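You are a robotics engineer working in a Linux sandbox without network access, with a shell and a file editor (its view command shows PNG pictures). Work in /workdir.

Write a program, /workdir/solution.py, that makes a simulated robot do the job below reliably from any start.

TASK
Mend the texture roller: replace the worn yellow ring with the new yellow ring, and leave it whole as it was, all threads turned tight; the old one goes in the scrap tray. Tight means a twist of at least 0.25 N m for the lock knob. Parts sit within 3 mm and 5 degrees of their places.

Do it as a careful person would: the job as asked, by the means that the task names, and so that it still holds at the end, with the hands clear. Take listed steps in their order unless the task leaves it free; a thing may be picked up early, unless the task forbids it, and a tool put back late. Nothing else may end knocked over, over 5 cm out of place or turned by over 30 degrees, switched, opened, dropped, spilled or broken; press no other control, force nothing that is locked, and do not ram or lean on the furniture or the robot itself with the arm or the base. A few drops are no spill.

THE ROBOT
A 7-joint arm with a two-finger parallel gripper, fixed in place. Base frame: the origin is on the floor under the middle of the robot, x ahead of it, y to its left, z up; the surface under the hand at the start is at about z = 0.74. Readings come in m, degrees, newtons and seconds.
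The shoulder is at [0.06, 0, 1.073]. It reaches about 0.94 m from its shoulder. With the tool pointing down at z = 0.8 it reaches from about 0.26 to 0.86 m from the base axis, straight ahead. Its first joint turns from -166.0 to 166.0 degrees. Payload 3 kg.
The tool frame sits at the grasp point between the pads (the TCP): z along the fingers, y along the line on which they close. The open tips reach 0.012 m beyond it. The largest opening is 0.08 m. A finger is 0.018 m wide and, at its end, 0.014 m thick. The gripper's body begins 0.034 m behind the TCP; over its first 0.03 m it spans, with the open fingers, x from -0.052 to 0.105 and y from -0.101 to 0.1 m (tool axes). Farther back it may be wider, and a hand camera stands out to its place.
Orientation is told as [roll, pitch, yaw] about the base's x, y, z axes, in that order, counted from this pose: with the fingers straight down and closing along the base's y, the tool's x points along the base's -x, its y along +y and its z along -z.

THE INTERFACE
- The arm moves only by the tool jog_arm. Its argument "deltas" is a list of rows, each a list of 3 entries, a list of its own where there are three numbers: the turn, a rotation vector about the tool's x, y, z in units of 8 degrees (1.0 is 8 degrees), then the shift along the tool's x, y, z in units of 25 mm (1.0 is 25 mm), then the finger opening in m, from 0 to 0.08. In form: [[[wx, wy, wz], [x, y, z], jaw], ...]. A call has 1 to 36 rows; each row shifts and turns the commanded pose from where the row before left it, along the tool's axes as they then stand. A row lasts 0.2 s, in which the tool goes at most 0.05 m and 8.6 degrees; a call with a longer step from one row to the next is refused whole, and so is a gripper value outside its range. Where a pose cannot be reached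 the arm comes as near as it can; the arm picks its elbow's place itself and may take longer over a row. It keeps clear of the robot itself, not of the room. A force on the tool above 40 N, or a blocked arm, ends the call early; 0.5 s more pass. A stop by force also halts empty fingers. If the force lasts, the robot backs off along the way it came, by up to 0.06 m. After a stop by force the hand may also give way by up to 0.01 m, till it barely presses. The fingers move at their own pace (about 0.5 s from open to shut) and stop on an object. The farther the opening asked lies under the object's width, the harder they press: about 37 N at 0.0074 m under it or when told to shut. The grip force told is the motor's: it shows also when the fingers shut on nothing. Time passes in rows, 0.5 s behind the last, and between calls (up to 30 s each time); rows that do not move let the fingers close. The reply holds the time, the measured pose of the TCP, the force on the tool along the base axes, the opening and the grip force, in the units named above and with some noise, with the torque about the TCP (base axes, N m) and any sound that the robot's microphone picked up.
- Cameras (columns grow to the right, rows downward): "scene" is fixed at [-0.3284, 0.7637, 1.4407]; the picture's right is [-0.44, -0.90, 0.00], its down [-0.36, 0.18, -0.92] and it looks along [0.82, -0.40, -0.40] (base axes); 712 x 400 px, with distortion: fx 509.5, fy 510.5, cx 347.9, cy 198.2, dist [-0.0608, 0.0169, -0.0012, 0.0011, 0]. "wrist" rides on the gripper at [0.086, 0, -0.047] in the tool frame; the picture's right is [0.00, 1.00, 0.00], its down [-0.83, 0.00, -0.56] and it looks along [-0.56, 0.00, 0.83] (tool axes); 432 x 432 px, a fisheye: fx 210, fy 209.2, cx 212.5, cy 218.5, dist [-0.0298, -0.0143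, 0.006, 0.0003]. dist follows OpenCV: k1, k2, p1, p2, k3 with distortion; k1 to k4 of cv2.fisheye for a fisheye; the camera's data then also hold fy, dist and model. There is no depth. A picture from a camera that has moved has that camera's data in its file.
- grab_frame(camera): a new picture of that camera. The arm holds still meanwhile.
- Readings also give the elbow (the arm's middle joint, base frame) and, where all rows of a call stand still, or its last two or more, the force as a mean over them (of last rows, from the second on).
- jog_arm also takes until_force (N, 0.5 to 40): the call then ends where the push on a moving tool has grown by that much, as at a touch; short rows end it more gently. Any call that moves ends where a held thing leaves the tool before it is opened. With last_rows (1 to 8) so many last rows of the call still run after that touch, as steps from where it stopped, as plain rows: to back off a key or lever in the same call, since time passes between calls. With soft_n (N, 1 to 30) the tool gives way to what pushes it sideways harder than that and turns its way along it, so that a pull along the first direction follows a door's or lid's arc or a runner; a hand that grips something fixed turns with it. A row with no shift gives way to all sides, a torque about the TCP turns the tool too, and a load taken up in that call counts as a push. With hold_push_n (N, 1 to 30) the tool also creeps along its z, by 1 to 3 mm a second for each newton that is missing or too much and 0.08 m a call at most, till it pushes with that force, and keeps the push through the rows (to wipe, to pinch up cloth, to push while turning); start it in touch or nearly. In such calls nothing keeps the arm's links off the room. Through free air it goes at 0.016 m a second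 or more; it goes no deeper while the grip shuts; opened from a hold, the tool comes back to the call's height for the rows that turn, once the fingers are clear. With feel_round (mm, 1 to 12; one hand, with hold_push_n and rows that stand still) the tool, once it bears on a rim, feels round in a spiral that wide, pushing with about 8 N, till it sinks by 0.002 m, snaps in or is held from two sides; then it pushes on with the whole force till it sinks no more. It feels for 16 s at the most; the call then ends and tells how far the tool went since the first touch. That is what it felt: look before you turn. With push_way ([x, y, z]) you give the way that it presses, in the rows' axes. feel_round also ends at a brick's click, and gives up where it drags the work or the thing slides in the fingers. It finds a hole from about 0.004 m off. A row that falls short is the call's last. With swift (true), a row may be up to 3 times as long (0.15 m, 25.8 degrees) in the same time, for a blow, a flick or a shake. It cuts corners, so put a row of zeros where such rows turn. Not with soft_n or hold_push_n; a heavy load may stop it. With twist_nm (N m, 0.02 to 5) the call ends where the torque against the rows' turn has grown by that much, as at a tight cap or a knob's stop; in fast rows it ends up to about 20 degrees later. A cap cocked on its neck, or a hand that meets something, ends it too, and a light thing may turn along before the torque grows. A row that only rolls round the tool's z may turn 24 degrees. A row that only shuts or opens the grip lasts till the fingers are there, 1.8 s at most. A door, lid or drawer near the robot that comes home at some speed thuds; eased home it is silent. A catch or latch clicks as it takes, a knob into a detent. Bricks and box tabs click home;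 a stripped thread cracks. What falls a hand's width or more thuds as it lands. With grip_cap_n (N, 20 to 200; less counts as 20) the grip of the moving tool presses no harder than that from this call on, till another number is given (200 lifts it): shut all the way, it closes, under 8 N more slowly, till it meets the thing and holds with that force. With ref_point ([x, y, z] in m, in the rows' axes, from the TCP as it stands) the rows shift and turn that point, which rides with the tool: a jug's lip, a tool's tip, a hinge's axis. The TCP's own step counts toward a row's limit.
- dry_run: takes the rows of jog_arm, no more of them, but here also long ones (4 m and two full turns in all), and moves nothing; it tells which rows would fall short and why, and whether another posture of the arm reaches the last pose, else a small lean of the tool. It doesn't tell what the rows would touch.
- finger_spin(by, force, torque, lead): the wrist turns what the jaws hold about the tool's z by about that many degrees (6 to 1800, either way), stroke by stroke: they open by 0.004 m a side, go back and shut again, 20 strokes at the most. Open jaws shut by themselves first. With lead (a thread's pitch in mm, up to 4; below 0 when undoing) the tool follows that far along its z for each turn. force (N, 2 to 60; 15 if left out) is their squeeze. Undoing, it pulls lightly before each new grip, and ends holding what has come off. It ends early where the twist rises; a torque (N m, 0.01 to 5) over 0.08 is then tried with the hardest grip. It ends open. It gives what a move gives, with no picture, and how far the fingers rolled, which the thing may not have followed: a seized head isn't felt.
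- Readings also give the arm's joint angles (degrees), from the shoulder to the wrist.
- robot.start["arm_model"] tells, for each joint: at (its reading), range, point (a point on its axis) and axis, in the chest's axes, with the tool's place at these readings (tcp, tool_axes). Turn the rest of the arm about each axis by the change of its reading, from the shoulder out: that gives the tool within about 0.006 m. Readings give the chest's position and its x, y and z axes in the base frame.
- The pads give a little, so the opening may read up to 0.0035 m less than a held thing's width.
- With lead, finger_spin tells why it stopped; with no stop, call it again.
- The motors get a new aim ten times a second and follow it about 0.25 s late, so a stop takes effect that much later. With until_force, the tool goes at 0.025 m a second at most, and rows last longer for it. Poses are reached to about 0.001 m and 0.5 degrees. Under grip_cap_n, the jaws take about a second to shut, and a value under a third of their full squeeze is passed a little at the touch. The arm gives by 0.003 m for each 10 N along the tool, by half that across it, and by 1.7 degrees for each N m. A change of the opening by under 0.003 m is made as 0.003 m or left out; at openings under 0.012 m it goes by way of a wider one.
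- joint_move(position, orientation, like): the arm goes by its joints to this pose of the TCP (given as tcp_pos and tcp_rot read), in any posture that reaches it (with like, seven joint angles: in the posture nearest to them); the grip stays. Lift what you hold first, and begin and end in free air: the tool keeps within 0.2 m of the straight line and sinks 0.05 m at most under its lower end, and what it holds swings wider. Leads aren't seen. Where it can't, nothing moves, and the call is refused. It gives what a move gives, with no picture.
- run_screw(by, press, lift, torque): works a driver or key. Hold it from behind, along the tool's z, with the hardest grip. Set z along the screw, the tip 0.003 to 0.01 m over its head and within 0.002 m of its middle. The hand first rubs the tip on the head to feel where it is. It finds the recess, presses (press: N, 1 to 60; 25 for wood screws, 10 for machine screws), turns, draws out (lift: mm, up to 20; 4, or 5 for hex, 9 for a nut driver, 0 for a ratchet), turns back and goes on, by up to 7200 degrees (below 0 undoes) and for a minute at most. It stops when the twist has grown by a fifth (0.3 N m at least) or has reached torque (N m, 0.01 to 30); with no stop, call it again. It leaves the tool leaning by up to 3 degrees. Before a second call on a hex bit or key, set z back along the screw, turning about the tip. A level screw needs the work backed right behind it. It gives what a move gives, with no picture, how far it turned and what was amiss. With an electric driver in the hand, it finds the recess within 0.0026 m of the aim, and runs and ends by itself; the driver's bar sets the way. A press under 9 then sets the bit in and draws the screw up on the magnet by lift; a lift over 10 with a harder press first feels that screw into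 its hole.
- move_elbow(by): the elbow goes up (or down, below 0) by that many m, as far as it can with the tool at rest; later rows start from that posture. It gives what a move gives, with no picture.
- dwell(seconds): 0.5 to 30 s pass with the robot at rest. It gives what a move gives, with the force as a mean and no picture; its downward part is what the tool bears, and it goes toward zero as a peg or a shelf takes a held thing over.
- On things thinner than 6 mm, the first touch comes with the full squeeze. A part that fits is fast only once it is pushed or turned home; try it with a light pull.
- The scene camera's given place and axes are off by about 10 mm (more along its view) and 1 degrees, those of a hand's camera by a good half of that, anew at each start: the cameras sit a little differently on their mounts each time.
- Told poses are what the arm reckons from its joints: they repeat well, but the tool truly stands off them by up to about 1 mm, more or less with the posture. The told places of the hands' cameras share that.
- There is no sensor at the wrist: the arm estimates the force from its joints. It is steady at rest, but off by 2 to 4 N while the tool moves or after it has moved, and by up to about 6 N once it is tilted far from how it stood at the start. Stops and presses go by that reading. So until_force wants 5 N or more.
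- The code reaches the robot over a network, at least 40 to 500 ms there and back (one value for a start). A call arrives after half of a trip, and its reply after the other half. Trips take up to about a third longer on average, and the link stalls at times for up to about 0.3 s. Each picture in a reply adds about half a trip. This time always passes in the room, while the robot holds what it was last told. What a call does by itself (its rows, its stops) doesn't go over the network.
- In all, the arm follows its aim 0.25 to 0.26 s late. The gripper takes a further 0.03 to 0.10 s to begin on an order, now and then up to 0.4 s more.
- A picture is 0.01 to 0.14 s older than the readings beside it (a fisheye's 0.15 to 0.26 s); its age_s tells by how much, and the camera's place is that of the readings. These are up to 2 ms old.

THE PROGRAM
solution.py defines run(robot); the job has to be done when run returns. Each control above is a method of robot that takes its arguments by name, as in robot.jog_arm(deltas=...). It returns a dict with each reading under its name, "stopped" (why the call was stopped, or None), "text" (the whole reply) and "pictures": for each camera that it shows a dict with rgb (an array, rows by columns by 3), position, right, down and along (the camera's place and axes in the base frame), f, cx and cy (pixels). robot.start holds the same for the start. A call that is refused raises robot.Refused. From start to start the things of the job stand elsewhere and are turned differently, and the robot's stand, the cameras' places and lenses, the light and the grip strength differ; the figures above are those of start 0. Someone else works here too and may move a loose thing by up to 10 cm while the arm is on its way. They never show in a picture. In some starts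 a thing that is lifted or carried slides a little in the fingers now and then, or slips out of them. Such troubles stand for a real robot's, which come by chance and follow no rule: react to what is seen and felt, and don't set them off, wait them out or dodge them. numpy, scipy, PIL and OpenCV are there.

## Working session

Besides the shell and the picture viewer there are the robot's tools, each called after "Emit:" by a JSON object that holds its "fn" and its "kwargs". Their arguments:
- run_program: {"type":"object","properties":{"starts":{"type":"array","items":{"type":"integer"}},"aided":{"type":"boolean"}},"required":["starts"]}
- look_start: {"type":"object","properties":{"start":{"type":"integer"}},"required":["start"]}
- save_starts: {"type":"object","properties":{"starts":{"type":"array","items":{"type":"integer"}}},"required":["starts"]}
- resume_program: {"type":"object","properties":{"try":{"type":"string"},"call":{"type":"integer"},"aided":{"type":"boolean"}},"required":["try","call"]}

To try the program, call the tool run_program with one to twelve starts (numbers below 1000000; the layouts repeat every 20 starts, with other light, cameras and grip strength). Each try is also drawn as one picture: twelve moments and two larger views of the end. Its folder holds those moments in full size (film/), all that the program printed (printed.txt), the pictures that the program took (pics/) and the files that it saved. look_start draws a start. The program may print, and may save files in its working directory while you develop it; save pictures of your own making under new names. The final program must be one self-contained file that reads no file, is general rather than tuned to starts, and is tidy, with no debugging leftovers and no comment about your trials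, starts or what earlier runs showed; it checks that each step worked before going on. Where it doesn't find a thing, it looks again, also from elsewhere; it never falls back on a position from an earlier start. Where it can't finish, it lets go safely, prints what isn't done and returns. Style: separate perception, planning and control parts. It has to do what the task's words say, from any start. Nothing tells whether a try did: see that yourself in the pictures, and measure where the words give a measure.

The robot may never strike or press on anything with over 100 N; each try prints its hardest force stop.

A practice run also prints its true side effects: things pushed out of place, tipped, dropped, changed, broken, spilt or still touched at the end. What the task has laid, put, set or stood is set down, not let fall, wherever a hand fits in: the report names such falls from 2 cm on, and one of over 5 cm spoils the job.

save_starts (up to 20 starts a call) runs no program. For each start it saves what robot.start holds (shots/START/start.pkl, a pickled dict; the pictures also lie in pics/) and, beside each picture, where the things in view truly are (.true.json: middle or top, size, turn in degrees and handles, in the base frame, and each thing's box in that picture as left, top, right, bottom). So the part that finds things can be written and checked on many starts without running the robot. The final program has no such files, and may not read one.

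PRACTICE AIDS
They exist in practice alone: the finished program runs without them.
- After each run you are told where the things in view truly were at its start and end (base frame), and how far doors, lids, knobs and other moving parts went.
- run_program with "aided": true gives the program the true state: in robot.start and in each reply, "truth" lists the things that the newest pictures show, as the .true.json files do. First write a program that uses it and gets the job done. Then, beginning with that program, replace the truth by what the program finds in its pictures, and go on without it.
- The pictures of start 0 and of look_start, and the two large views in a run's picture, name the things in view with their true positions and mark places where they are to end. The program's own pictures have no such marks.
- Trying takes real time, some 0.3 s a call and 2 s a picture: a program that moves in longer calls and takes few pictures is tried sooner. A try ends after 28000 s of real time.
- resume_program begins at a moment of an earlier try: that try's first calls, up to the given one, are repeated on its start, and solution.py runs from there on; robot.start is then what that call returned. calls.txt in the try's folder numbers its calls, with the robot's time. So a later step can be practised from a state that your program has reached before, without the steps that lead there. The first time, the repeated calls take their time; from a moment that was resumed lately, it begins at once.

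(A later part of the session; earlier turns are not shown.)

```bash
cd /workdir && ls && cat runs/008_start1/log.txt | head -80 && echo ------- && cat runs/008_start18/log.txt | head -60
```

```text
dev
pics
runs
shots
solution.py
src
start0
view
-- call 0
## look at the bench
     plan look_from h -108 lean 0 cost 0.22 [0.2639 0.6456 1.1   ] [66. 23.  8. 83. -3. 74.  2.]
1 jog_ar 11  t4 [0.2631, 0.6457, 1.099] [-0.2, 0.0, 72.6] F [-0.6, -1.4, 0.4] w 0.08  
3 PICTURE [63. 23. 12. 84. -5. 74.  3.]
     plan look_from h -198 lean 0 cost 0.43 [0.3   0.758 0.97 ] [73. 60. -2. 40.  2. 80. 90.]
4 jog_ar 13  t9 [0.2999, 0.7588, 0.9683] [-0.4, 0.0, -17.6] F [0.3, 1.2, 0.1] w 0.08  
6 PICTURE [74. 61. -4. 37.  3. 82. 89.]
     plan look_from h -108 lean 0 cost 0.39 [0.3   0.758 0.97 ] [72. 60. -0. 40.  0. 80.  0.]
7 jog_ar 13  t14 [0.2999, 0.7581, 0.9696] [0.0, 0.0, 72.4] F [0.3, 0.2, -0.9] w 0.08  
9 PICTURE [69. 60.  8. 40. -7. 80.  2.]
     plan look_from h -18 lean 0 cost 0.40 [0.3   0.758 0.97 ] [ 72.  60.  -0.  40.   0.  80. -90.]
10 jog_ar 13  t18 [0.2998, 0.7583, 0.97] [-0.1, -0.1, 162.6] F [0.1, -0.7, 1.2] w 0.08  
12 PICTURE [ 65.  61.  18.  40. -16.  81. -86.]
     plan look_from h 72 lean 0 cost 0.41 [0.3   0.758 0.97 ] [  72.   60.   -0.   40.    0.   80. -180.]
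13 jog_ar 13  t23 [0.2994, 0.7582, 0.9692] [0.0, 0.1, -107.6] F [-2.0, -0.4, 0.3] w 0.08  
15 PICTURE [  62.   62.   28.   40.  -25.   82. -173.]
     plan look_from h 52 lean 46 cost 0.36 [0.3   0.758 0.95 ] [  74.   40.   -5.   90.  -62.   12. -104.]
16 jog_ar 8  t27 [0.3004, 0.7585, 0.9501] [-0.3, 46.0, -127.7] F [-1.5, -0.3, 0.0] w 0.08  
18 PICTURE [  72.   40.   -2.   90.  -64.   13. -103.]
     plan look_from h 62 lean 35 cost 0.19 [0.2849 0.7103 1.1   ] [  50.   21.   25.  100.  -30.   29. -150.]
19 jog_ar 6  t30 [0.2847, 0.7103, 1.0991] [-0.2, 34.9, -117.7] F [0.2, -1.5, 0.4] w 0.08  
21 PICTURE [  48.   22.   27.  100.  -31.   29. -149.]
     fingertip_shift [1.12 0.23 0.78]
     calibrate [-3.44  0.04  2.36] [0.12 0.27 0.06]
     fit_disc __init__ black 0.39 moved [-1.  -1.4 -0.5] tilt 0.0 lock knob err [-0.   0.6 -0.5] tilt 0
     find_tray [0.0328 0.7835 0.74  ] 90.3
     find_lying yellow [(array([0.4175, 0.7106, 0.75  ]), 0.66)]
-- call 21
## take off the lock knob
     plan grip h 45 lean 0 cost 2.14 [0.3    0.7556 0.899 ] [  61.   63.   23.   49.  -21.   72. -146.]
22 jog_ar 6  t42 [0.2996, 0.7561, 0.9393] [-0.1, 0.0, -135.0] F [0.4, -0.8, 0.2] w 0.0639  
23 jog_ar 11 {'until_force': 8} t45 [0.2999, 0.7559, 0.897] [-0.1, 0.1, -135.0] F [0.0, -1.6, 0.5] w 0.0639  
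24 jog_ar 1  t46 [0.2998, 0.7563, 0.8982] [-0.1, 0.1, -135.0] F [-0.1, -1.2, 0.5] w 0.0639  
25 jog_ar 1  t47 [0.3002, 0.7553, 0.8983] [-0.1, 0.1, -135.0] F [-1.0, -1.0, 1.4] w 0.0639  
26 jog_ar 1  t48 [0.3004, 0.7554, 0.8983] [0.4, -0.5, -135.0] F [0.8, -0.8, 0.1] w 0.0639  
27 finger 0 {'by': -900.0, 'lead': -1.5, 'force': 25, 'torque': 1.0} t111 [0.2995, 0.7549, 0.9018] [0.7, -0.2, -83.8] F [-1.0, -0.6, 0.3] w 0.0587  mean force: [-0.9, -0.4, 0.29]|fingers rolled: -770.0|strokes: 5
28 jog_ar 1 {'until_force': 8} t112 [0.2997, 0.7548, 0.9016] [0.0, 0.0, -83.8] F [-1.4, 1.0, 0.4] w 0.0587  
29 jog_ar 1  t112 [0.3001, 0.7561, 0.9026] [0.0, 0.0, -83.8] F [-0.6, 0.7, 0.6] w 0.0587  
30 jog_ar 1  t113 [0.3, 0.7562, 0.9014] [0.0, 0.0, -83.8] F [0.2, -0.2, 1.2] w 0.0587  
31 jog_ar 1  t114 [0.3007, 0.7555, 0.9015] [0.0, 0.0, -83.8] F [-0.6, 0.4, 1.2] w 0.0587  
32 finger 0 {'by': -900.0, 'lead': -1.5, 'force': 25, 'torque': 1.0} t176 [0.2996, 0.7546, 0.9045] [0.0, -0.4, -83.2] F [-0.7, 0.0, 0.5] w 0.0587  mean force: [-0.59, 0.05, 0.58]|fingers rolled: -720.0|strokes: 5
33 jog_ar 1 {'until_force': 8} t177 [0.3003, 0.7559, 0.9044] [-0.2, 0.0, -83.2] F [0.7, 0.5, -0.8] w 0.0587  
34 jog_ar 1  t178 [0.2999, 0.7559, 0.9047] [0.3, 0.3, -83.2] F [-0.4, 0.0, -0.7] w 0.0587  
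35 jog_ar 1  t179 [0.2994, 0.7546, 0.9036] [0.0, -0.4, -83.2] F [-0.4, 0.6, 0.9] w 0.0587  
36 jog_ar 1  t180 [0.3005, 0.7561, 0.9052] [-0.2, 0.0, -83.2] F [0.5, 0.4, -0.5] w 0.0587  
37 finger 0 {'by': -900.0, 'lead': -1.5, 'force': 25, 'torque': 1.0} t241 [0.2991, 0.7554, 0.9147] [-0.1, -0.5, -92.7] F [0.5, 0.3, -0.8] w 0.0386 it has come off its thread and is still held fingers rolled: -710.0|strokes: 5
38 jog_ar 1 {'grip_cap_n': 40} t242 [0.2991, 0.7554, 0.9145] [-0.1, -0.5, -92.7] F [0.2, 0.5, -0.8] w 0.0384  mean force: [0.34, 0.14, -0.77]
39 jog_ar 1 {'until_force': 15} t242 [0.2991, 0.7555, 0.9153] [-0.1, -0.5, -92.7] F [1.0, -0.8, -1.3] w 0.0384  
40 jog_ar 1  t243 [0.2991, 0.7554, 0.9393] [-0.2, -0.5, -92.6] F [0.4, -0.1, -0.8] w 0.0384  
     plan spot h 87 lean 0 cost 0.41 [0.212  0.6676 0.756 ] [  51.   56.   31.   90.  -38.   45. -169.]
     plan carry h 87 lean -1 cost 0.17 [0.212  0.6677 0.755 ] [  51.   56.   31.   90.  -38.   45. -169.]
41 jog_ar 5  t247 [0.2121, 0.667, 0.9401] [-0.2, -0.5, -92.7] F [1.6, -0.8, -0.3] w 0.0384  
42 jog_ar 5  t249 [0.2123, 0.6675, 0.815] [-0.1, -0.4, -92.7] F [0.2, -0.7, 1.4] w 0.0384  
44 PICTURE [  48.   50.   35.   92.  -35.   50. -170.]
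     fit_disc look_at_hold black 0.47 moved [-0.2 -2.  -2.5] tilt 0.1 lock knob err [-0.2 -1.3 -0.1] tilt 0
     fit_disc look_at_hold black 0.15 moved [-1.  -1.6  6.8] tilt 20.5 lock knob err [-1.3 -2.8  6.8] tilt 0
45 jog_ar 11 {'until_force': 6} t254 [0.2123, 0.6687, 0.7611] [-0.1, -0.5, -92.7] F [0.0, 0.0, -0.3] w 0.0384  
46 jog_ar 10 {'until_force': 6} t256 [0.2122, 0.6685, 0.757] [-0.1, -0.5, -92.7] F [-0.1, 0.0, 0.8] w 0.0384 stopped in row 9: the force on the tool changed by as much as was asked; the commanded pose now lies on the row's line, as far along as the tool got 
47 jog_ar 1  t257 [0.2122, 0.6685, 0.757] [-0.1, -0.5, -92.7] F [0.3, 0.0, 0.9] w 0.0545  mean force: [0.16, 0.01, 0.78]
-- call 47
## take off the end flange
     plan grip h 90 lean 46 cost 1.20 [0.3    0.7528 0.8893] [  40.   55.   33.   92.  -48.   -1. -171.]
48 jog_ar 7  t259 [0.2127, 0.6689, 0.939] [-0.2, -0.5, -92.7] F [-0.4, 0.3, -0.2] w 0.0725  
49 jog_ar 7  t261 [0.3006, 0.7535, 0.9397] [0.1, 45.7, -89.6] F [-0.4, -0.1, 0.6] w 0.0725  
51 PICTURE [  37.   51.   38.   94.  -43.    3. -176.]
     fit_disc is_on_top metal 0.58 moved [-0.8 -0.1  1.6] tilt 0.0 end flange err [-0.8  0.5  1.6] tilt 0
     plan spot h 90 lean 46 cost 0.55 [0.428  0.5688 0.7563] [  15.   65.   33.  105.  -58.  -14. -187.]
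     find_stud [-0.79 -0.24  0.  ]
52 jog_ar 2  t265 [0.299, 0.7532, 0.899] [0.3, 45.8, -89.4] F [-0.3, -0.7, 0.1] w 0.0725  
53 jog_ar 3 {'until_force': 6} t266 [0.2998, 0.7533, 0.8889] [0.3, 45.8, -89.4] F [-1.6, -0.5, 1.2] w 0.0725  
54 jog_ar 1  t267 [0.2988, 0.7527, 0.8891] [-0.1, 46.2, -90.3] F [-1.5, 0.0, 0.2] w 0.0725  
55 jog_ar 1 {'grip_cap_n': 40} t269 [0.2987, 0.7527, 0.8891] [-0.3, 46.2, -90.4] F [-0.8, -0.2, 0.2] w 0.0474  mean force: [-0.68, -0.31, 0.19]
56 jog_ar 6 {'until_force': 15} t271 [0.2984, 0.7529, 0.9156] [-0.2, 46.1, -90.3] F [-1.3, 0.8, 0.0] w 0.0474  
57 jog_ar 1  t272 [0.2987, 0.7521, 0.9391] [-0.2, 46.1, -90.4] F [0.4, 0.5, -0.7] w 0.0474  
     plan carry h 90 lean 46 cost 0.10 [0.4275 0.5689 0.7561] [  15.   65.   33.  105.  -57.  -14. -187.]
58 jog_ar 8  t274 [0.4273, 0.5702, 0.9398] [-0.1, 46.2, -89.8] F [-0.6, 0.2, -1.6] w 0.0474  
59 jog_ar 5  t276 [0.4289, 0.5697, 0.8157] [0.0, 46.3, -89.8] F [-0.4, 0.9, -0.4] w 0.0474  
61 PICTURE [   9.   59.   40.  110.  -59.   -9. -185.]
     fit_disc look_at_hold metal 0.74 moved [-0.8 -0.8  0. ] tilt 0.1 end flange err [-0.7  0.4  0.5] tilt 1
-------
-- call 0
## look at the bench
     plan look_from h -175 lean 0 cost 0.07 [0.5354 0.04   1.1   ] [  1. -13.   4. 129.   1.  64.  -1.]
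1 jog_ar 4  t2 [0.5357, 0.0401, 1.0999] [0.0, 0.1, 4.7] F [-0.4, -2.4, 0.7] w 0.08  
3 PICTURE [  1. -13.   4. 129.   1.  64.  -1.]
     plan look_from h -265 lean 0 cost 0.25 [0.655 0.05  0.97 ] [  5.  15.  -0. 115.   0.  51.  90.]
4 jog_ar 13  t8 [0.6549, 0.0499, 0.9701] [0.1, 0.2, -85.3] F [0.2, -2.3, 2.5] w 0.08  
6 PICTURE [  1.  15.   4. 115.  -1.  50.  91.]
     plan look_from h -175 lean 0 cost 0.23 [0.655 0.05  0.97 ] [ -8.  15.  13. 115.  -4.  51.   3.]
7 jog_ar 13  t13 [0.6549, 0.05, 0.9703] [0.2, -0.2, 5.0] F [0.1, -4.0, 1.8] w 0.08  
9 PICTURE [ -7.  15.  13. 115.  -4.  50.   3.]
     plan look_from h -85 lean 0 cost 0.23 [0.655 0.05  0.97 ] [-17.  16.  23. 115.  -8.  51. -85.]
10 jog_ar 13  t18 [0.6549, 0.0501, 0.9699] [0.1, 0.2, 95.0] F [-1.6, -2.4, 0.9] w 0.08  
12 PICTURE [-16.  16.  22. 114.  -8.  51. -84.]
     plan look_from h 5 lean 0 cost 0.23 [0.655 0.05  0.97 ] [ -30.   18.   36.  114.  -14.   52. -171.]
13 jog_ar 13  t24 [0.6551, 0.0499, 0.9701] [0.2, 0.1, -175.4] F [1.3, -2.2, 1.8] w 0.08  
15 PICTURE [ -29.   18.   36.  114.  -14.   52. -170.]
     plan look_from h -15 lean 46 cost 0.45 [0.655 0.05  0.95 ] [  -3.   13.    4.  127. -109.   13.  -59.]
16 jog_ar 8  t28 [0.6551, 0.0497, 0.9499] [-0.2, 46.1, 164.8] F [-1.7, 1.0, -1.1] w 0.08  
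18 PICTURE [  -6.   13.    7.  127. -109.   13.  -60.]
     plan look_from h -5 lean 35 cost 0.35 [0.6052 0.0458 1.1   ] [  54.  -19.  -49.  139.  -48.   25. -134.]
19 jog_ar 6  t32 [0.6051, 0.0457, 1.1001] [-0.4, 34.9, 174.8] F [-1.4, 0.4, -0.4] w 0.08  
21 PICTURE [   5.  -13.   -0.  142.  -17.   18. -156.]
     fingertip_shift [0.09 0.54 0.21]
     calibrate [-1.55  2.38 -2.64] [-0.04  0.32  0.41]
     fit_disc __init__ black 0.44 moved [-2.1 -0.5 -0.1] tilt 0.0 lock knob err [-0.1 -0.5 -0.1] tilt 0
     find_tray [0.6841 0.3179 0.74  ] 90.0
     find_lying yellow [(array([ 0.8189, -0.0146,  0.75  ]), 0.64)]
-- call 21
## take off the lock knob
     plan grip h -30 lean 0 cost 2.07 [0.6549 0.0495 0.899 ] [   3.   21.    2.  117.   -1.   42. -145.]
22 jog_ar 7  t45 [0.6552, 0.0497, 0.9402] [0.1, -0.2, 149.7] F [-0.3, -3.1, 3.7] w 0.0641  
23 jog_ar 11 {'until_force': 8} t48 [0.6548, 0.0496, 0.898] [0.1, -0.1, 149.8] F [0.1, -3.0, 1.4] w 0.0641  
24 finger 0 {'by': -900.0, 'lead': -1.5, 'force': 25, 'torque': 1.0} t124 [0.6554, 0.0496, 0.9012] [0.2, 0.0, 149.5] F [-1.0, -1.6, 0.5] w 0.0609  mean force: [-1.08, -1.51, 0.4]|fingers rolled: -900.0|strokes: 6
25 jog_ar 1 {'until_force': 8} t125 [0.6554, 0.0496, 0.9012] [0.2, 0.0, 149.5] F [-1.1, -1.5, 0.4] w 0.0609  
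26 jog_ar 1  t126 [0.6544, 0.0491, 0.9015] [-0.3, 0.3, 149.5] F [-1.3, -0.7, 0.2] w 0.0609  
27 jog_ar 1  t127 [0.6548, 0.0505, 0.9012] [0.0, -0.4, 149.5] F [-0.2, -1.1, 0.6] w 0.0609  
28 jog_ar 1  t128 [0.6545, 0.0489, 0.9013] [0.2, 0.0, 149.5] F [0.0, -1.3, 0.9] w 0.0609  
29 finger 0 {'by': -900.0, 'lead': -1.5, 'force': 25, 'torque': 1.0} t190 [0.655, 0.0496, 0.9059] [-0.5, 0.5, -130.1] F [0.9, -2.4, 0.9] w 0.0609  mean force: [1.0, -2.31, 0.83]|fingers rolled: -800.0|strokes: 5
30 jog_ar 1 {'until_force': 8} t191 [0.6548, 0.0498, 0.9057] [0.0, 0.3, -130.1] F [0.4, -2.6, 1.7] w 0.0609  
31 jog_ar 1  t192 [0.6552, 0.0496, 0.9062] [-0.2, -0.1, -130.1] F [0.2, -2.4, 1.5] w 0.0609  
32 jog_ar 1  t193 [0.6544, 0.0493, 0.9059] [0.3, -0.3, -130.1] F [0.1, -2.2, 1.4] w 0.0609  
33 jog_ar 1  t194 [0.6556, 0.0495, 0.9057] [-0.2, -0.1, -130.1] F [-0.4, -1.8, 2.0] w 0.0609  
34 finger 0 {'by': -900.0, 'lead': -1.5, 'force': 25, 'torque': 1.0} t240 [0.6551, 0.0496, 0.913] [-0.1, -0.2, -130.2] F [0.0, -2.5, 0.2] w 0.0397 it has come off its thread and is still held fingers rolled: -540.0|strokes: 4
35 jog_ar 1 {'grip_cap_n': 40} t241 [0.6551, 0.0496, 0.9128] [-0.1, -0.2, -130.2] F [0.0, -2.5, 0.4] w 0.0397  mean force: [-0.08, -2.38, 0.26]
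36 jog_ar 1 {'until_force': 15} t242 [0.6548, 0.0494, 0.9152] [-0.1, -0.2, -130.2] F [-0.1, -2.7, 0.3] w 0.0397  
37 jog_ar 1  t243 [0.6543, 0.0496, 0.9403] [-0.1, -0.2, -130.2] F [1.2, -1.0, 1.2] w 0.0397  
     plan spot h 50 lean 0 cost 0.51 [0.5429 0.1775 0.756 ] [ -17.   37.   32.  129.  -46.   26. -177.]
     plan carry h 50 lean -0 cost 0.20 [0.5429 0.1775 0.755 ] [ -17.   37.   32.  129.  -46.   26. -177.]
##   trouble: there is no free way
-- call 37
## lay the lock knob down
     plan spot h 50 lean 0 cost 0.51 [0.5429 0.1775 0.756 ] [ -17.   37.   32.  129.  -46.   26. -177.]
     plan carry h 50 lean -0 cost 0.20 [0.5429 0.1775 0.755 ] [ -17.   37.   32.  129.  -46.   26. -177.]
##   trouble: there is no free way
-- call 37
## lay the lock knob down
     plan spot h 50 lean 0 cost 0.51 [0.5429 0.1775 0.756 ] [ -17.   37.   32.  129.  -46.   26. -177.]
     plan carry h 50 lean -0 cost 0.20 [0.5429 0.1775 0.755 ] [ -17.   37.   32.  129.  -46.   26. -177.]
##   trouble: there is no free way
```

```bash
cd /workdir && wc -l src/*.py dev/*.py && cat src/a_head.py src/b_view.py
```

```text
   152 src/a_head.py
   157 src/b_view.py
   108 src/c_calib.py
   284 src/d_find.py
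   230 src/e_plan.py
    98 src/f_choose.py
   110 src/g_arm.py
   439 src/h_job.py
    50 dev/base.py
    19 dev/cam.py
    69 dev/drv_log.py
    22 dev/drv_survey.py
    17 dev/kin.py
    28 dev/load.py
    75 dev/model.py
    19 dev/sheet.py
    11 dev/t1.py
    23 dev/t10.py
     9 dev/t2.py
    63 dev/t3.py
    15 dev/t4.py
    26 dev/t5.py
    17 dev/t6.py
    16 dev/t7.py
    16 dev/t8.py
    20 dev/t9.py
    15 dev/t_ortho.py
    20 dev/t_ov.py
    21 dev/t_pinv.py
    45 dev/t_search.py
    32 dev/t_search2.py
  2226 total
"""Mend the texture roller: swap its worn yellow ring for the new one.

The knob is spun off, the parts over the worn ring are laid on the table, the worn ring goes
into the scrap tray, and the roller is built up again round the new ring and turned tight.

The file has three parts: perception (what the pictures show), planning (which postures and
ways are free) and control (the moves, each with its check). Units: m, degrees, N.
"""
from copy import copy
from dataclasses import dataclass
from itertools import combinations, product

import cv2
import numpy as np
from scipy.optimize import least_squares
from scipy.spatial.transform import Rotation

# ======================================================================================
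# The things of the job
# ======================================================================================

TABLE = 0.74                    # height of the table top
UP = np.array([0.0, 0.0, 1.0])


@dataclass(frozen=True)
class Kind:
    """A sort of part: a disc with a bore. A ribbed or lobed rim shows at its mean radius."""
    colour: str
    radius: float
    rim: float
    bore: float
    height: float
    lobes: int = 0


RED = Kind('red', 0.0275, 0.0269, 0.0083, 0.020)
GREEN = Kind('green', 0.0275, 0.0268, 0.0083, 0.020)
YELLOW = Kind('yellow', 0.0275, 0.0265, 0.0083, 0.020)
SPACER = Kind('pale', 0.020, 0.020, 0.0083, 0.009)
FLANGE = Kind('metal', 0.024, 0.024, 0.0053, 0.010)
KNOB = Kind('black', 0.020, 0.0193, 0.0053, 0.020, lobes=7)
HUES = ('red', 'green', 'yellow')

# The roller from the bottom up, as its card shows it; heights count from the table.
BUILD = (('lower red ring', RED), ('lowest spacer', SPACER), ('worn yellow ring', YELLOW),
         ('middle spacer', SPACER), ('green ring', GREEN), ('top spacer', SPACER),
         ('upper red ring', RED), ('end flange', FLANGE), ('lock knob', KNOB))
SEATS = 0.026 + np.cumsum([0] + [kind.height for _, kind in BUILD])
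PLATE_HALF, LUGS_HALF, PLATE_HEIGHT = (0.0485, 0.0388), (0.07, 0.012), 0.013
SHAFT_RADIUS, SHAFT_TOP = 0.008, 0.132
STUD_FACE, STUD_TOP = 0.0044, 0.155
PITCH_MM = 1.5
TRAY_HALF, TRAY_HEIGHT, TRAY_FLOOR = 0.06, 0.034, 0.004
CARD_WIDTH, CARD_HEIGHT = 0.42, 0.297


class Trouble(Exception):
    """A step did not work."""


# ======================================================================================
# Geometry
# ======================================================================================

def unit(v):
    v = np.asarray(v, float)
    return v / np.maximum(np.linalg.norm(v, axis=-1, keepdims=True), 1e-12)


def wrap(angle):
    return (np.asarray(angle) + 180) % 360 - 180


def level(heading):
    """The level unit vector that points toward a heading."""
    a = np.radians(heading)
    return np.stack([np.cos(a), np.sin(a), np.zeros_like(a)], -1)


def heading_of(v):
    return np.degrees(np.arctan2(v[..., 1], v[..., 0]))


def at_height(point, z):
    return np.array([point[0], point[1], z])


def apart(a, b):
    """Distance as seen from above."""
    return np.linalg.norm(np.asarray(a)[..., :2] - np.asarray(b)[..., :2], axis=-1)


def hand_axes(heading, lean):
    """Tool axes with the fingers down and leant toward a heading, the camera on top."""
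    ahead, lean = level(heading), np.radians(lean)[..., None]
    x = np.cos(lean) * ahead + np.sin(lean) * UP
    z = np.sin(lean) * ahead - np.cos(lean) * UP
    return np.stack([x, np.cross(z, x), z], -1)


def axes_from_reading(rpy):
    return Rotation.from_euler('xyz', rpy, degrees=True).as_matrix() * [-1, 1, -1]


def reading_from_axes(axes):
    return Rotation.from_matrix(axes * [-1, 1, -1]).as_euler('xyz', degrees=True)


def turn_between(a, b):
    """Rotation vector (radians, base axes) that takes axes a to axes b."""
    return Rotation.from_matrix(b @ np.swapaxes(a, -1, -2)).as_rotvec()


def straight_way(start, end, step, turn):
    """Poses along the straight way between two poses, without the first."""
    (p, axes), (p_end, axes_end) = start, end
    spin = turn_between(axes, axes_end)
    count = int(max(np.linalg.norm(p_end - p) / step, np.degrees(np.linalg.norm(spin)) / turn)) + 1
    return [(p + s * (p_end - p), Rotation.from_rotvec(s * spin).as_matrix() @ axes)
            for s in np.arange(1, count + 1) / count]


@dataclass
class Post:
    """An upright round obstacle that stands on the table."""
    centre: np.ndarray
    radius: float
    top: float

    def distance(self, points):
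        return np.hypot(np.maximum(apart(points, self.centre) - self.radius, 0),
                        np.maximum(points[..., 2] - self.top, 0))


@dataclass
class Block:
    """A box-shaped obstacle."""
    centre: np.ndarray
    axes: np.ndarray
    half: np.ndarray

    @classmethod
    def standing(cls, foot, heading, half, height):
        """A box that stands on a place, its first side along a heading."""
        return cls(foot + height / 2 * UP, np.stack([level(heading), level(heading + 90), UP], 1),
                   np.array([*half, height / 2]))

    def distance(self, points):
        outside = np.abs((points - self.centre) @ self.axes) - self.half
        return np.linalg.norm(np.maximum(outside, 0), axis=-1)


# ======================================================================================
# Perception
# ======================================================================================

class View:
    """A picture with its camera; for the hand camera also the tool's pose and the opening."""

    def __init__(self, picture, on_tool=None, opening=None):
        self.replace_picture(picture['rgb'])
        self.told = (np.array(picture['position'], float), Rotation.from_matrix(
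            np.stack([picture[k] for k in ('right', 'down', 'along')], 1)).as_matrix())
        self.focal = np.array([picture['f'], picture.get('fy', picture['f'])])
        self.middle = np.array([picture['cx'], picture['cy']])
        self.dist = np.r_[picture.get('dist', []), np.zeros(5)][:5]
        self.fisheye = picture.get('model') == 'fisheye'
        self.origin, self.axes = self.told
        if on_tool is not None:
            axes = self.axes @ on_tool[1].T
            self.tool = (self.origin - axes @ on_tool[0], axes)
        self.opening = opening

    def replace_picture(self, rgb):
        self.rgb = np.ascontiguousarray(rgb, np.float32)
        self.clear = np.ones(self.rgb.shape[:2], np.float32)
        self._edges = {}

    def correct(self, mount):
        """Apply the error of the camera's mount: a shift and a turn in its own axes."""
        origin, axes = self.told
        self.origin = origin + axes @ mount[:3]
        self.axes = axes @ Rotation.from_rotvec(mount[3:]).as_matrix()

    def mask_hand(self):
        """Mark the pixels that show the hand itself or lie outside the lens's circle."""
        clear = np.zeros(self.rgb.shape[:2], np.uint8)
        cv2.circle(clear, tuple(int(c) for c in self.middle), int(1.02 * self.focal[0]), 1, -1)
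        p, axes = self.tool
        blocks = [[(x, side * (self.opening / 2 + y), z) for x in (-.01, .01) for y, z in outline]
                  for side in (-1, 1)
                  for outline in (((0, .009), (.012, .009), (.014, -.007), (0, -.007)),
                                  ((.008, -.007), (.015, -.007), (.029, -.03), (.018, -.034)))]
        blocks += [[(x, y + dy, z) for x, z in ((0.02, -0.033), (-0.02, -0.033), (0.03, -0.09))
                    for dy in (0, 0.021)] for y in np.arange(-0.105, 0.1, 0.021)]
        for block in blocks:
            corners = self.project(p + np.array(block) @ axes.T)
            cv2.fillConvexPoly(clear, cv2.convexHull(np.int32(np.round(corners))), 0)
        self.clear = cv2.erode(clear, np.ones((5, 5), np.uint8)).astype(np.float32)
        self._edges = {}

    def project(self, points):
        x, y, z = np.moveaxis((points - self.origin) @ self.axes, -1, 0)
        k = self.dist
        if self.fisheye:
            r = np.maximum(np.hypot(x, y), 1e-9)
            scale = self._bent(np.minimum(np.arctan2(r, z), 1.6)) / r
            u, v = x * scale, y * scale
        else:
            a, b = (np.clip(c / np.maximum(z, 1e-6), -2, 2) for c in (x, y))
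            r2 = a * a + b * b
            scale = 1 + r2 * (k[0] + r2 * (k[1] + r2 * k[4]))
            u = a * scale + 2 * k[2] * a * b + k[3] * (r2 + 2 * a * a)
            v = b * scale + k[2] * (r2 + 2 * b * b) + 2 * k[3] * a * b
        return np.stack([u, v], -1) * self.focal + self.middle

    def _bent(self, angle):
        k, a2 = self.dist, angle * angle
        return angle * (1 + a2 * (k[0] + a2 * (k[1] + a2 * (k[2] + a2 * k[3]))))

    def rays(self, pixels):
        """Unit directions, in base axes, in which pixels of the hand camera look."""
        flat = (pixels - self.middle) / self.focal
        bent = np.linalg.norm(flat, axis=-1, keepdims=True)
        angle = bent.copy()
        for _ in range(8):
            angle += bent - self._bent(angle)
        return np.concatenate([unit(flat) * np.sin(angle), np.cos(angle)], -1) @ self.axes.T

    def sample(self, points):
        """Colours at a 2-D array of places in the room, and whether each place is in sight."""
        where = self.project(points).astype(np.float32)
        return (cv2.remap(self.rgb, where, None, cv2.INTER_CUBIC),
                cv2.remap(self.clear, where, None, cv2.INTER_LINEAR) > 0.99)

    def edges(self, blur):
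        """The picture's edges: their strength, 0 to 1, times cosine and sine of twice their angle."""
        if blur not in self._edges:
            smooth = cv2.GaussianBlur(self.rgb, (0, 0), 0.7)
            gx, gy = (cv2.Scharr(smooth, -1, dx, 1 - dx) / 32 for dx in (1, 0))
            twice = np.stack([(gy * gy - gx * gx).sum(-1), -2 * (gx * gy).sum(-1)], -1)
            peak = cv2.dilate(np.linalg.norm(twice, axis=-1), np.ones((5, 5)))
            grain = 0.025 * cv2.blur(self.rgb.mean(-1), (9, 9)) + 1.5
            strength = twice * (self.clear / (peak + grain ** 2))[..., None]
            self._edges[blur] = np.dstack([cv2.GaussianBlur(strength, (0, 0), blur), self.clear])
        return self._edges[blur]

    def support(self, points, tangents, weights, blur):
        """How much of each outline (a row of points) shows as edges, from 0 to about 0.8."""
        where = self.project(points)
        u, v = np.moveaxis(unit(self.project(points + 1e-4 * tangents) - where), -1, 0)
        found = cv2.remap(self.edges(blur), where.astype(np.float32), None, cv2.INTER_LINEAR)
        along = found[..., 0] * (u * u - v * v) + found[..., 1] * 2 * u * v
        return (weights * along).sum(-1) / np.maximum((weights * found[..., 2]).sum(-1),
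                                                      0.7 * weights.sum(-1))


def climb(score, guess, spread, blurs=(2.0, 2.0, 1.0, 1.0, 1.0, 0.5, 0.5, 0.5, 0.5, 0.5)):
    """The numbers near a guess for which score(rows, blur) is highest, and that score."""
    random = np.random.default_rng(1)
    best, spread = np.array(guess, float), np.array(spread, float)
    for blur in blurs:
        rows = best + spread * random.standard_normal((80 * np.count_nonzero(spread), len(best)))
        elite = rows[np.argsort(-score(rows, blur))[:len(rows) // 12]]
        best, spread = elite.mean(0), 0.35 * spread + 0.9 * elite.std(0)
    return best, float(score(best[None], 0.5)[0])


def level_grid(centre, half, step):
    """A square of level places round a centre: rows run along y, columns along x."""
    ticks = np.arange(-round(half / step), round(half / step) + 1) * step
    x, y = np.meshgrid(ticks, ticks)
    return np.stack([x, y, np.zeros_like(x)], -1) + centre


def likeness(rgb, colour):
    """How strongly colours show a hue, from 0 to 1, whatever their brightness."""
    r, g, b = np.moveaxis(rgb, -1, 0)
    lead = {'red': r - 1.35 * np.maximum(g, b),
            'green': g - 1.15 * np.maximum(r, 0.9 * b),
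            'yellow': np.minimum(r, 1.25 * g) - 1.3 * b - 2 * np.maximum(g - r, 0)
                      - 2 * np.maximum(r - 1.5 * g, 0)}[colour]
    return np.clip(3.5 * lead / (np.abs(rgb).max(-1) + 12), 0, 1)


def roller_match(view, places):
    """How well the roller's coloured rings would fit the picture at each place on the table."""
    toward = unit((view.origin - places) * [1, 1, 0])
    across = np.cross(toward, UP)
    shares = []
    for (_, kind), seat in zip(BUILD, SEATS):
        if kind.colour in HUES:
            share = 0
            for side, rise in ((-0.6, 0.5), (0.6, 0.5), (0, 0.25), (0, 0.75)):
                rgb, seen = view.sample(places + (seat + rise * kind.height) * UP + kind.radius * (
                    side * across + np.sqrt(1 - side * side) * toward))
                share = share + likeness(rgb, kind.colour) * seen / 4
            shares.append(share)
    return np.prod(np.array(shares) + 0.02, 0) ** (1 / len(shares))


def find_roller(view, centre, half, step):
    """The roller's foot within a square of the table, or None."""
    places = level_grid(at_height(centre, TABLE), half, step)
    match = cv2.GaussianBlur(roller_match(view, places).astype(np.float32), (0, 0), 0.004 / step)
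    best = np.unravel_index(np.argmax(match), match.shape)
    return places[best] if match[best] > 0.4 else None
```

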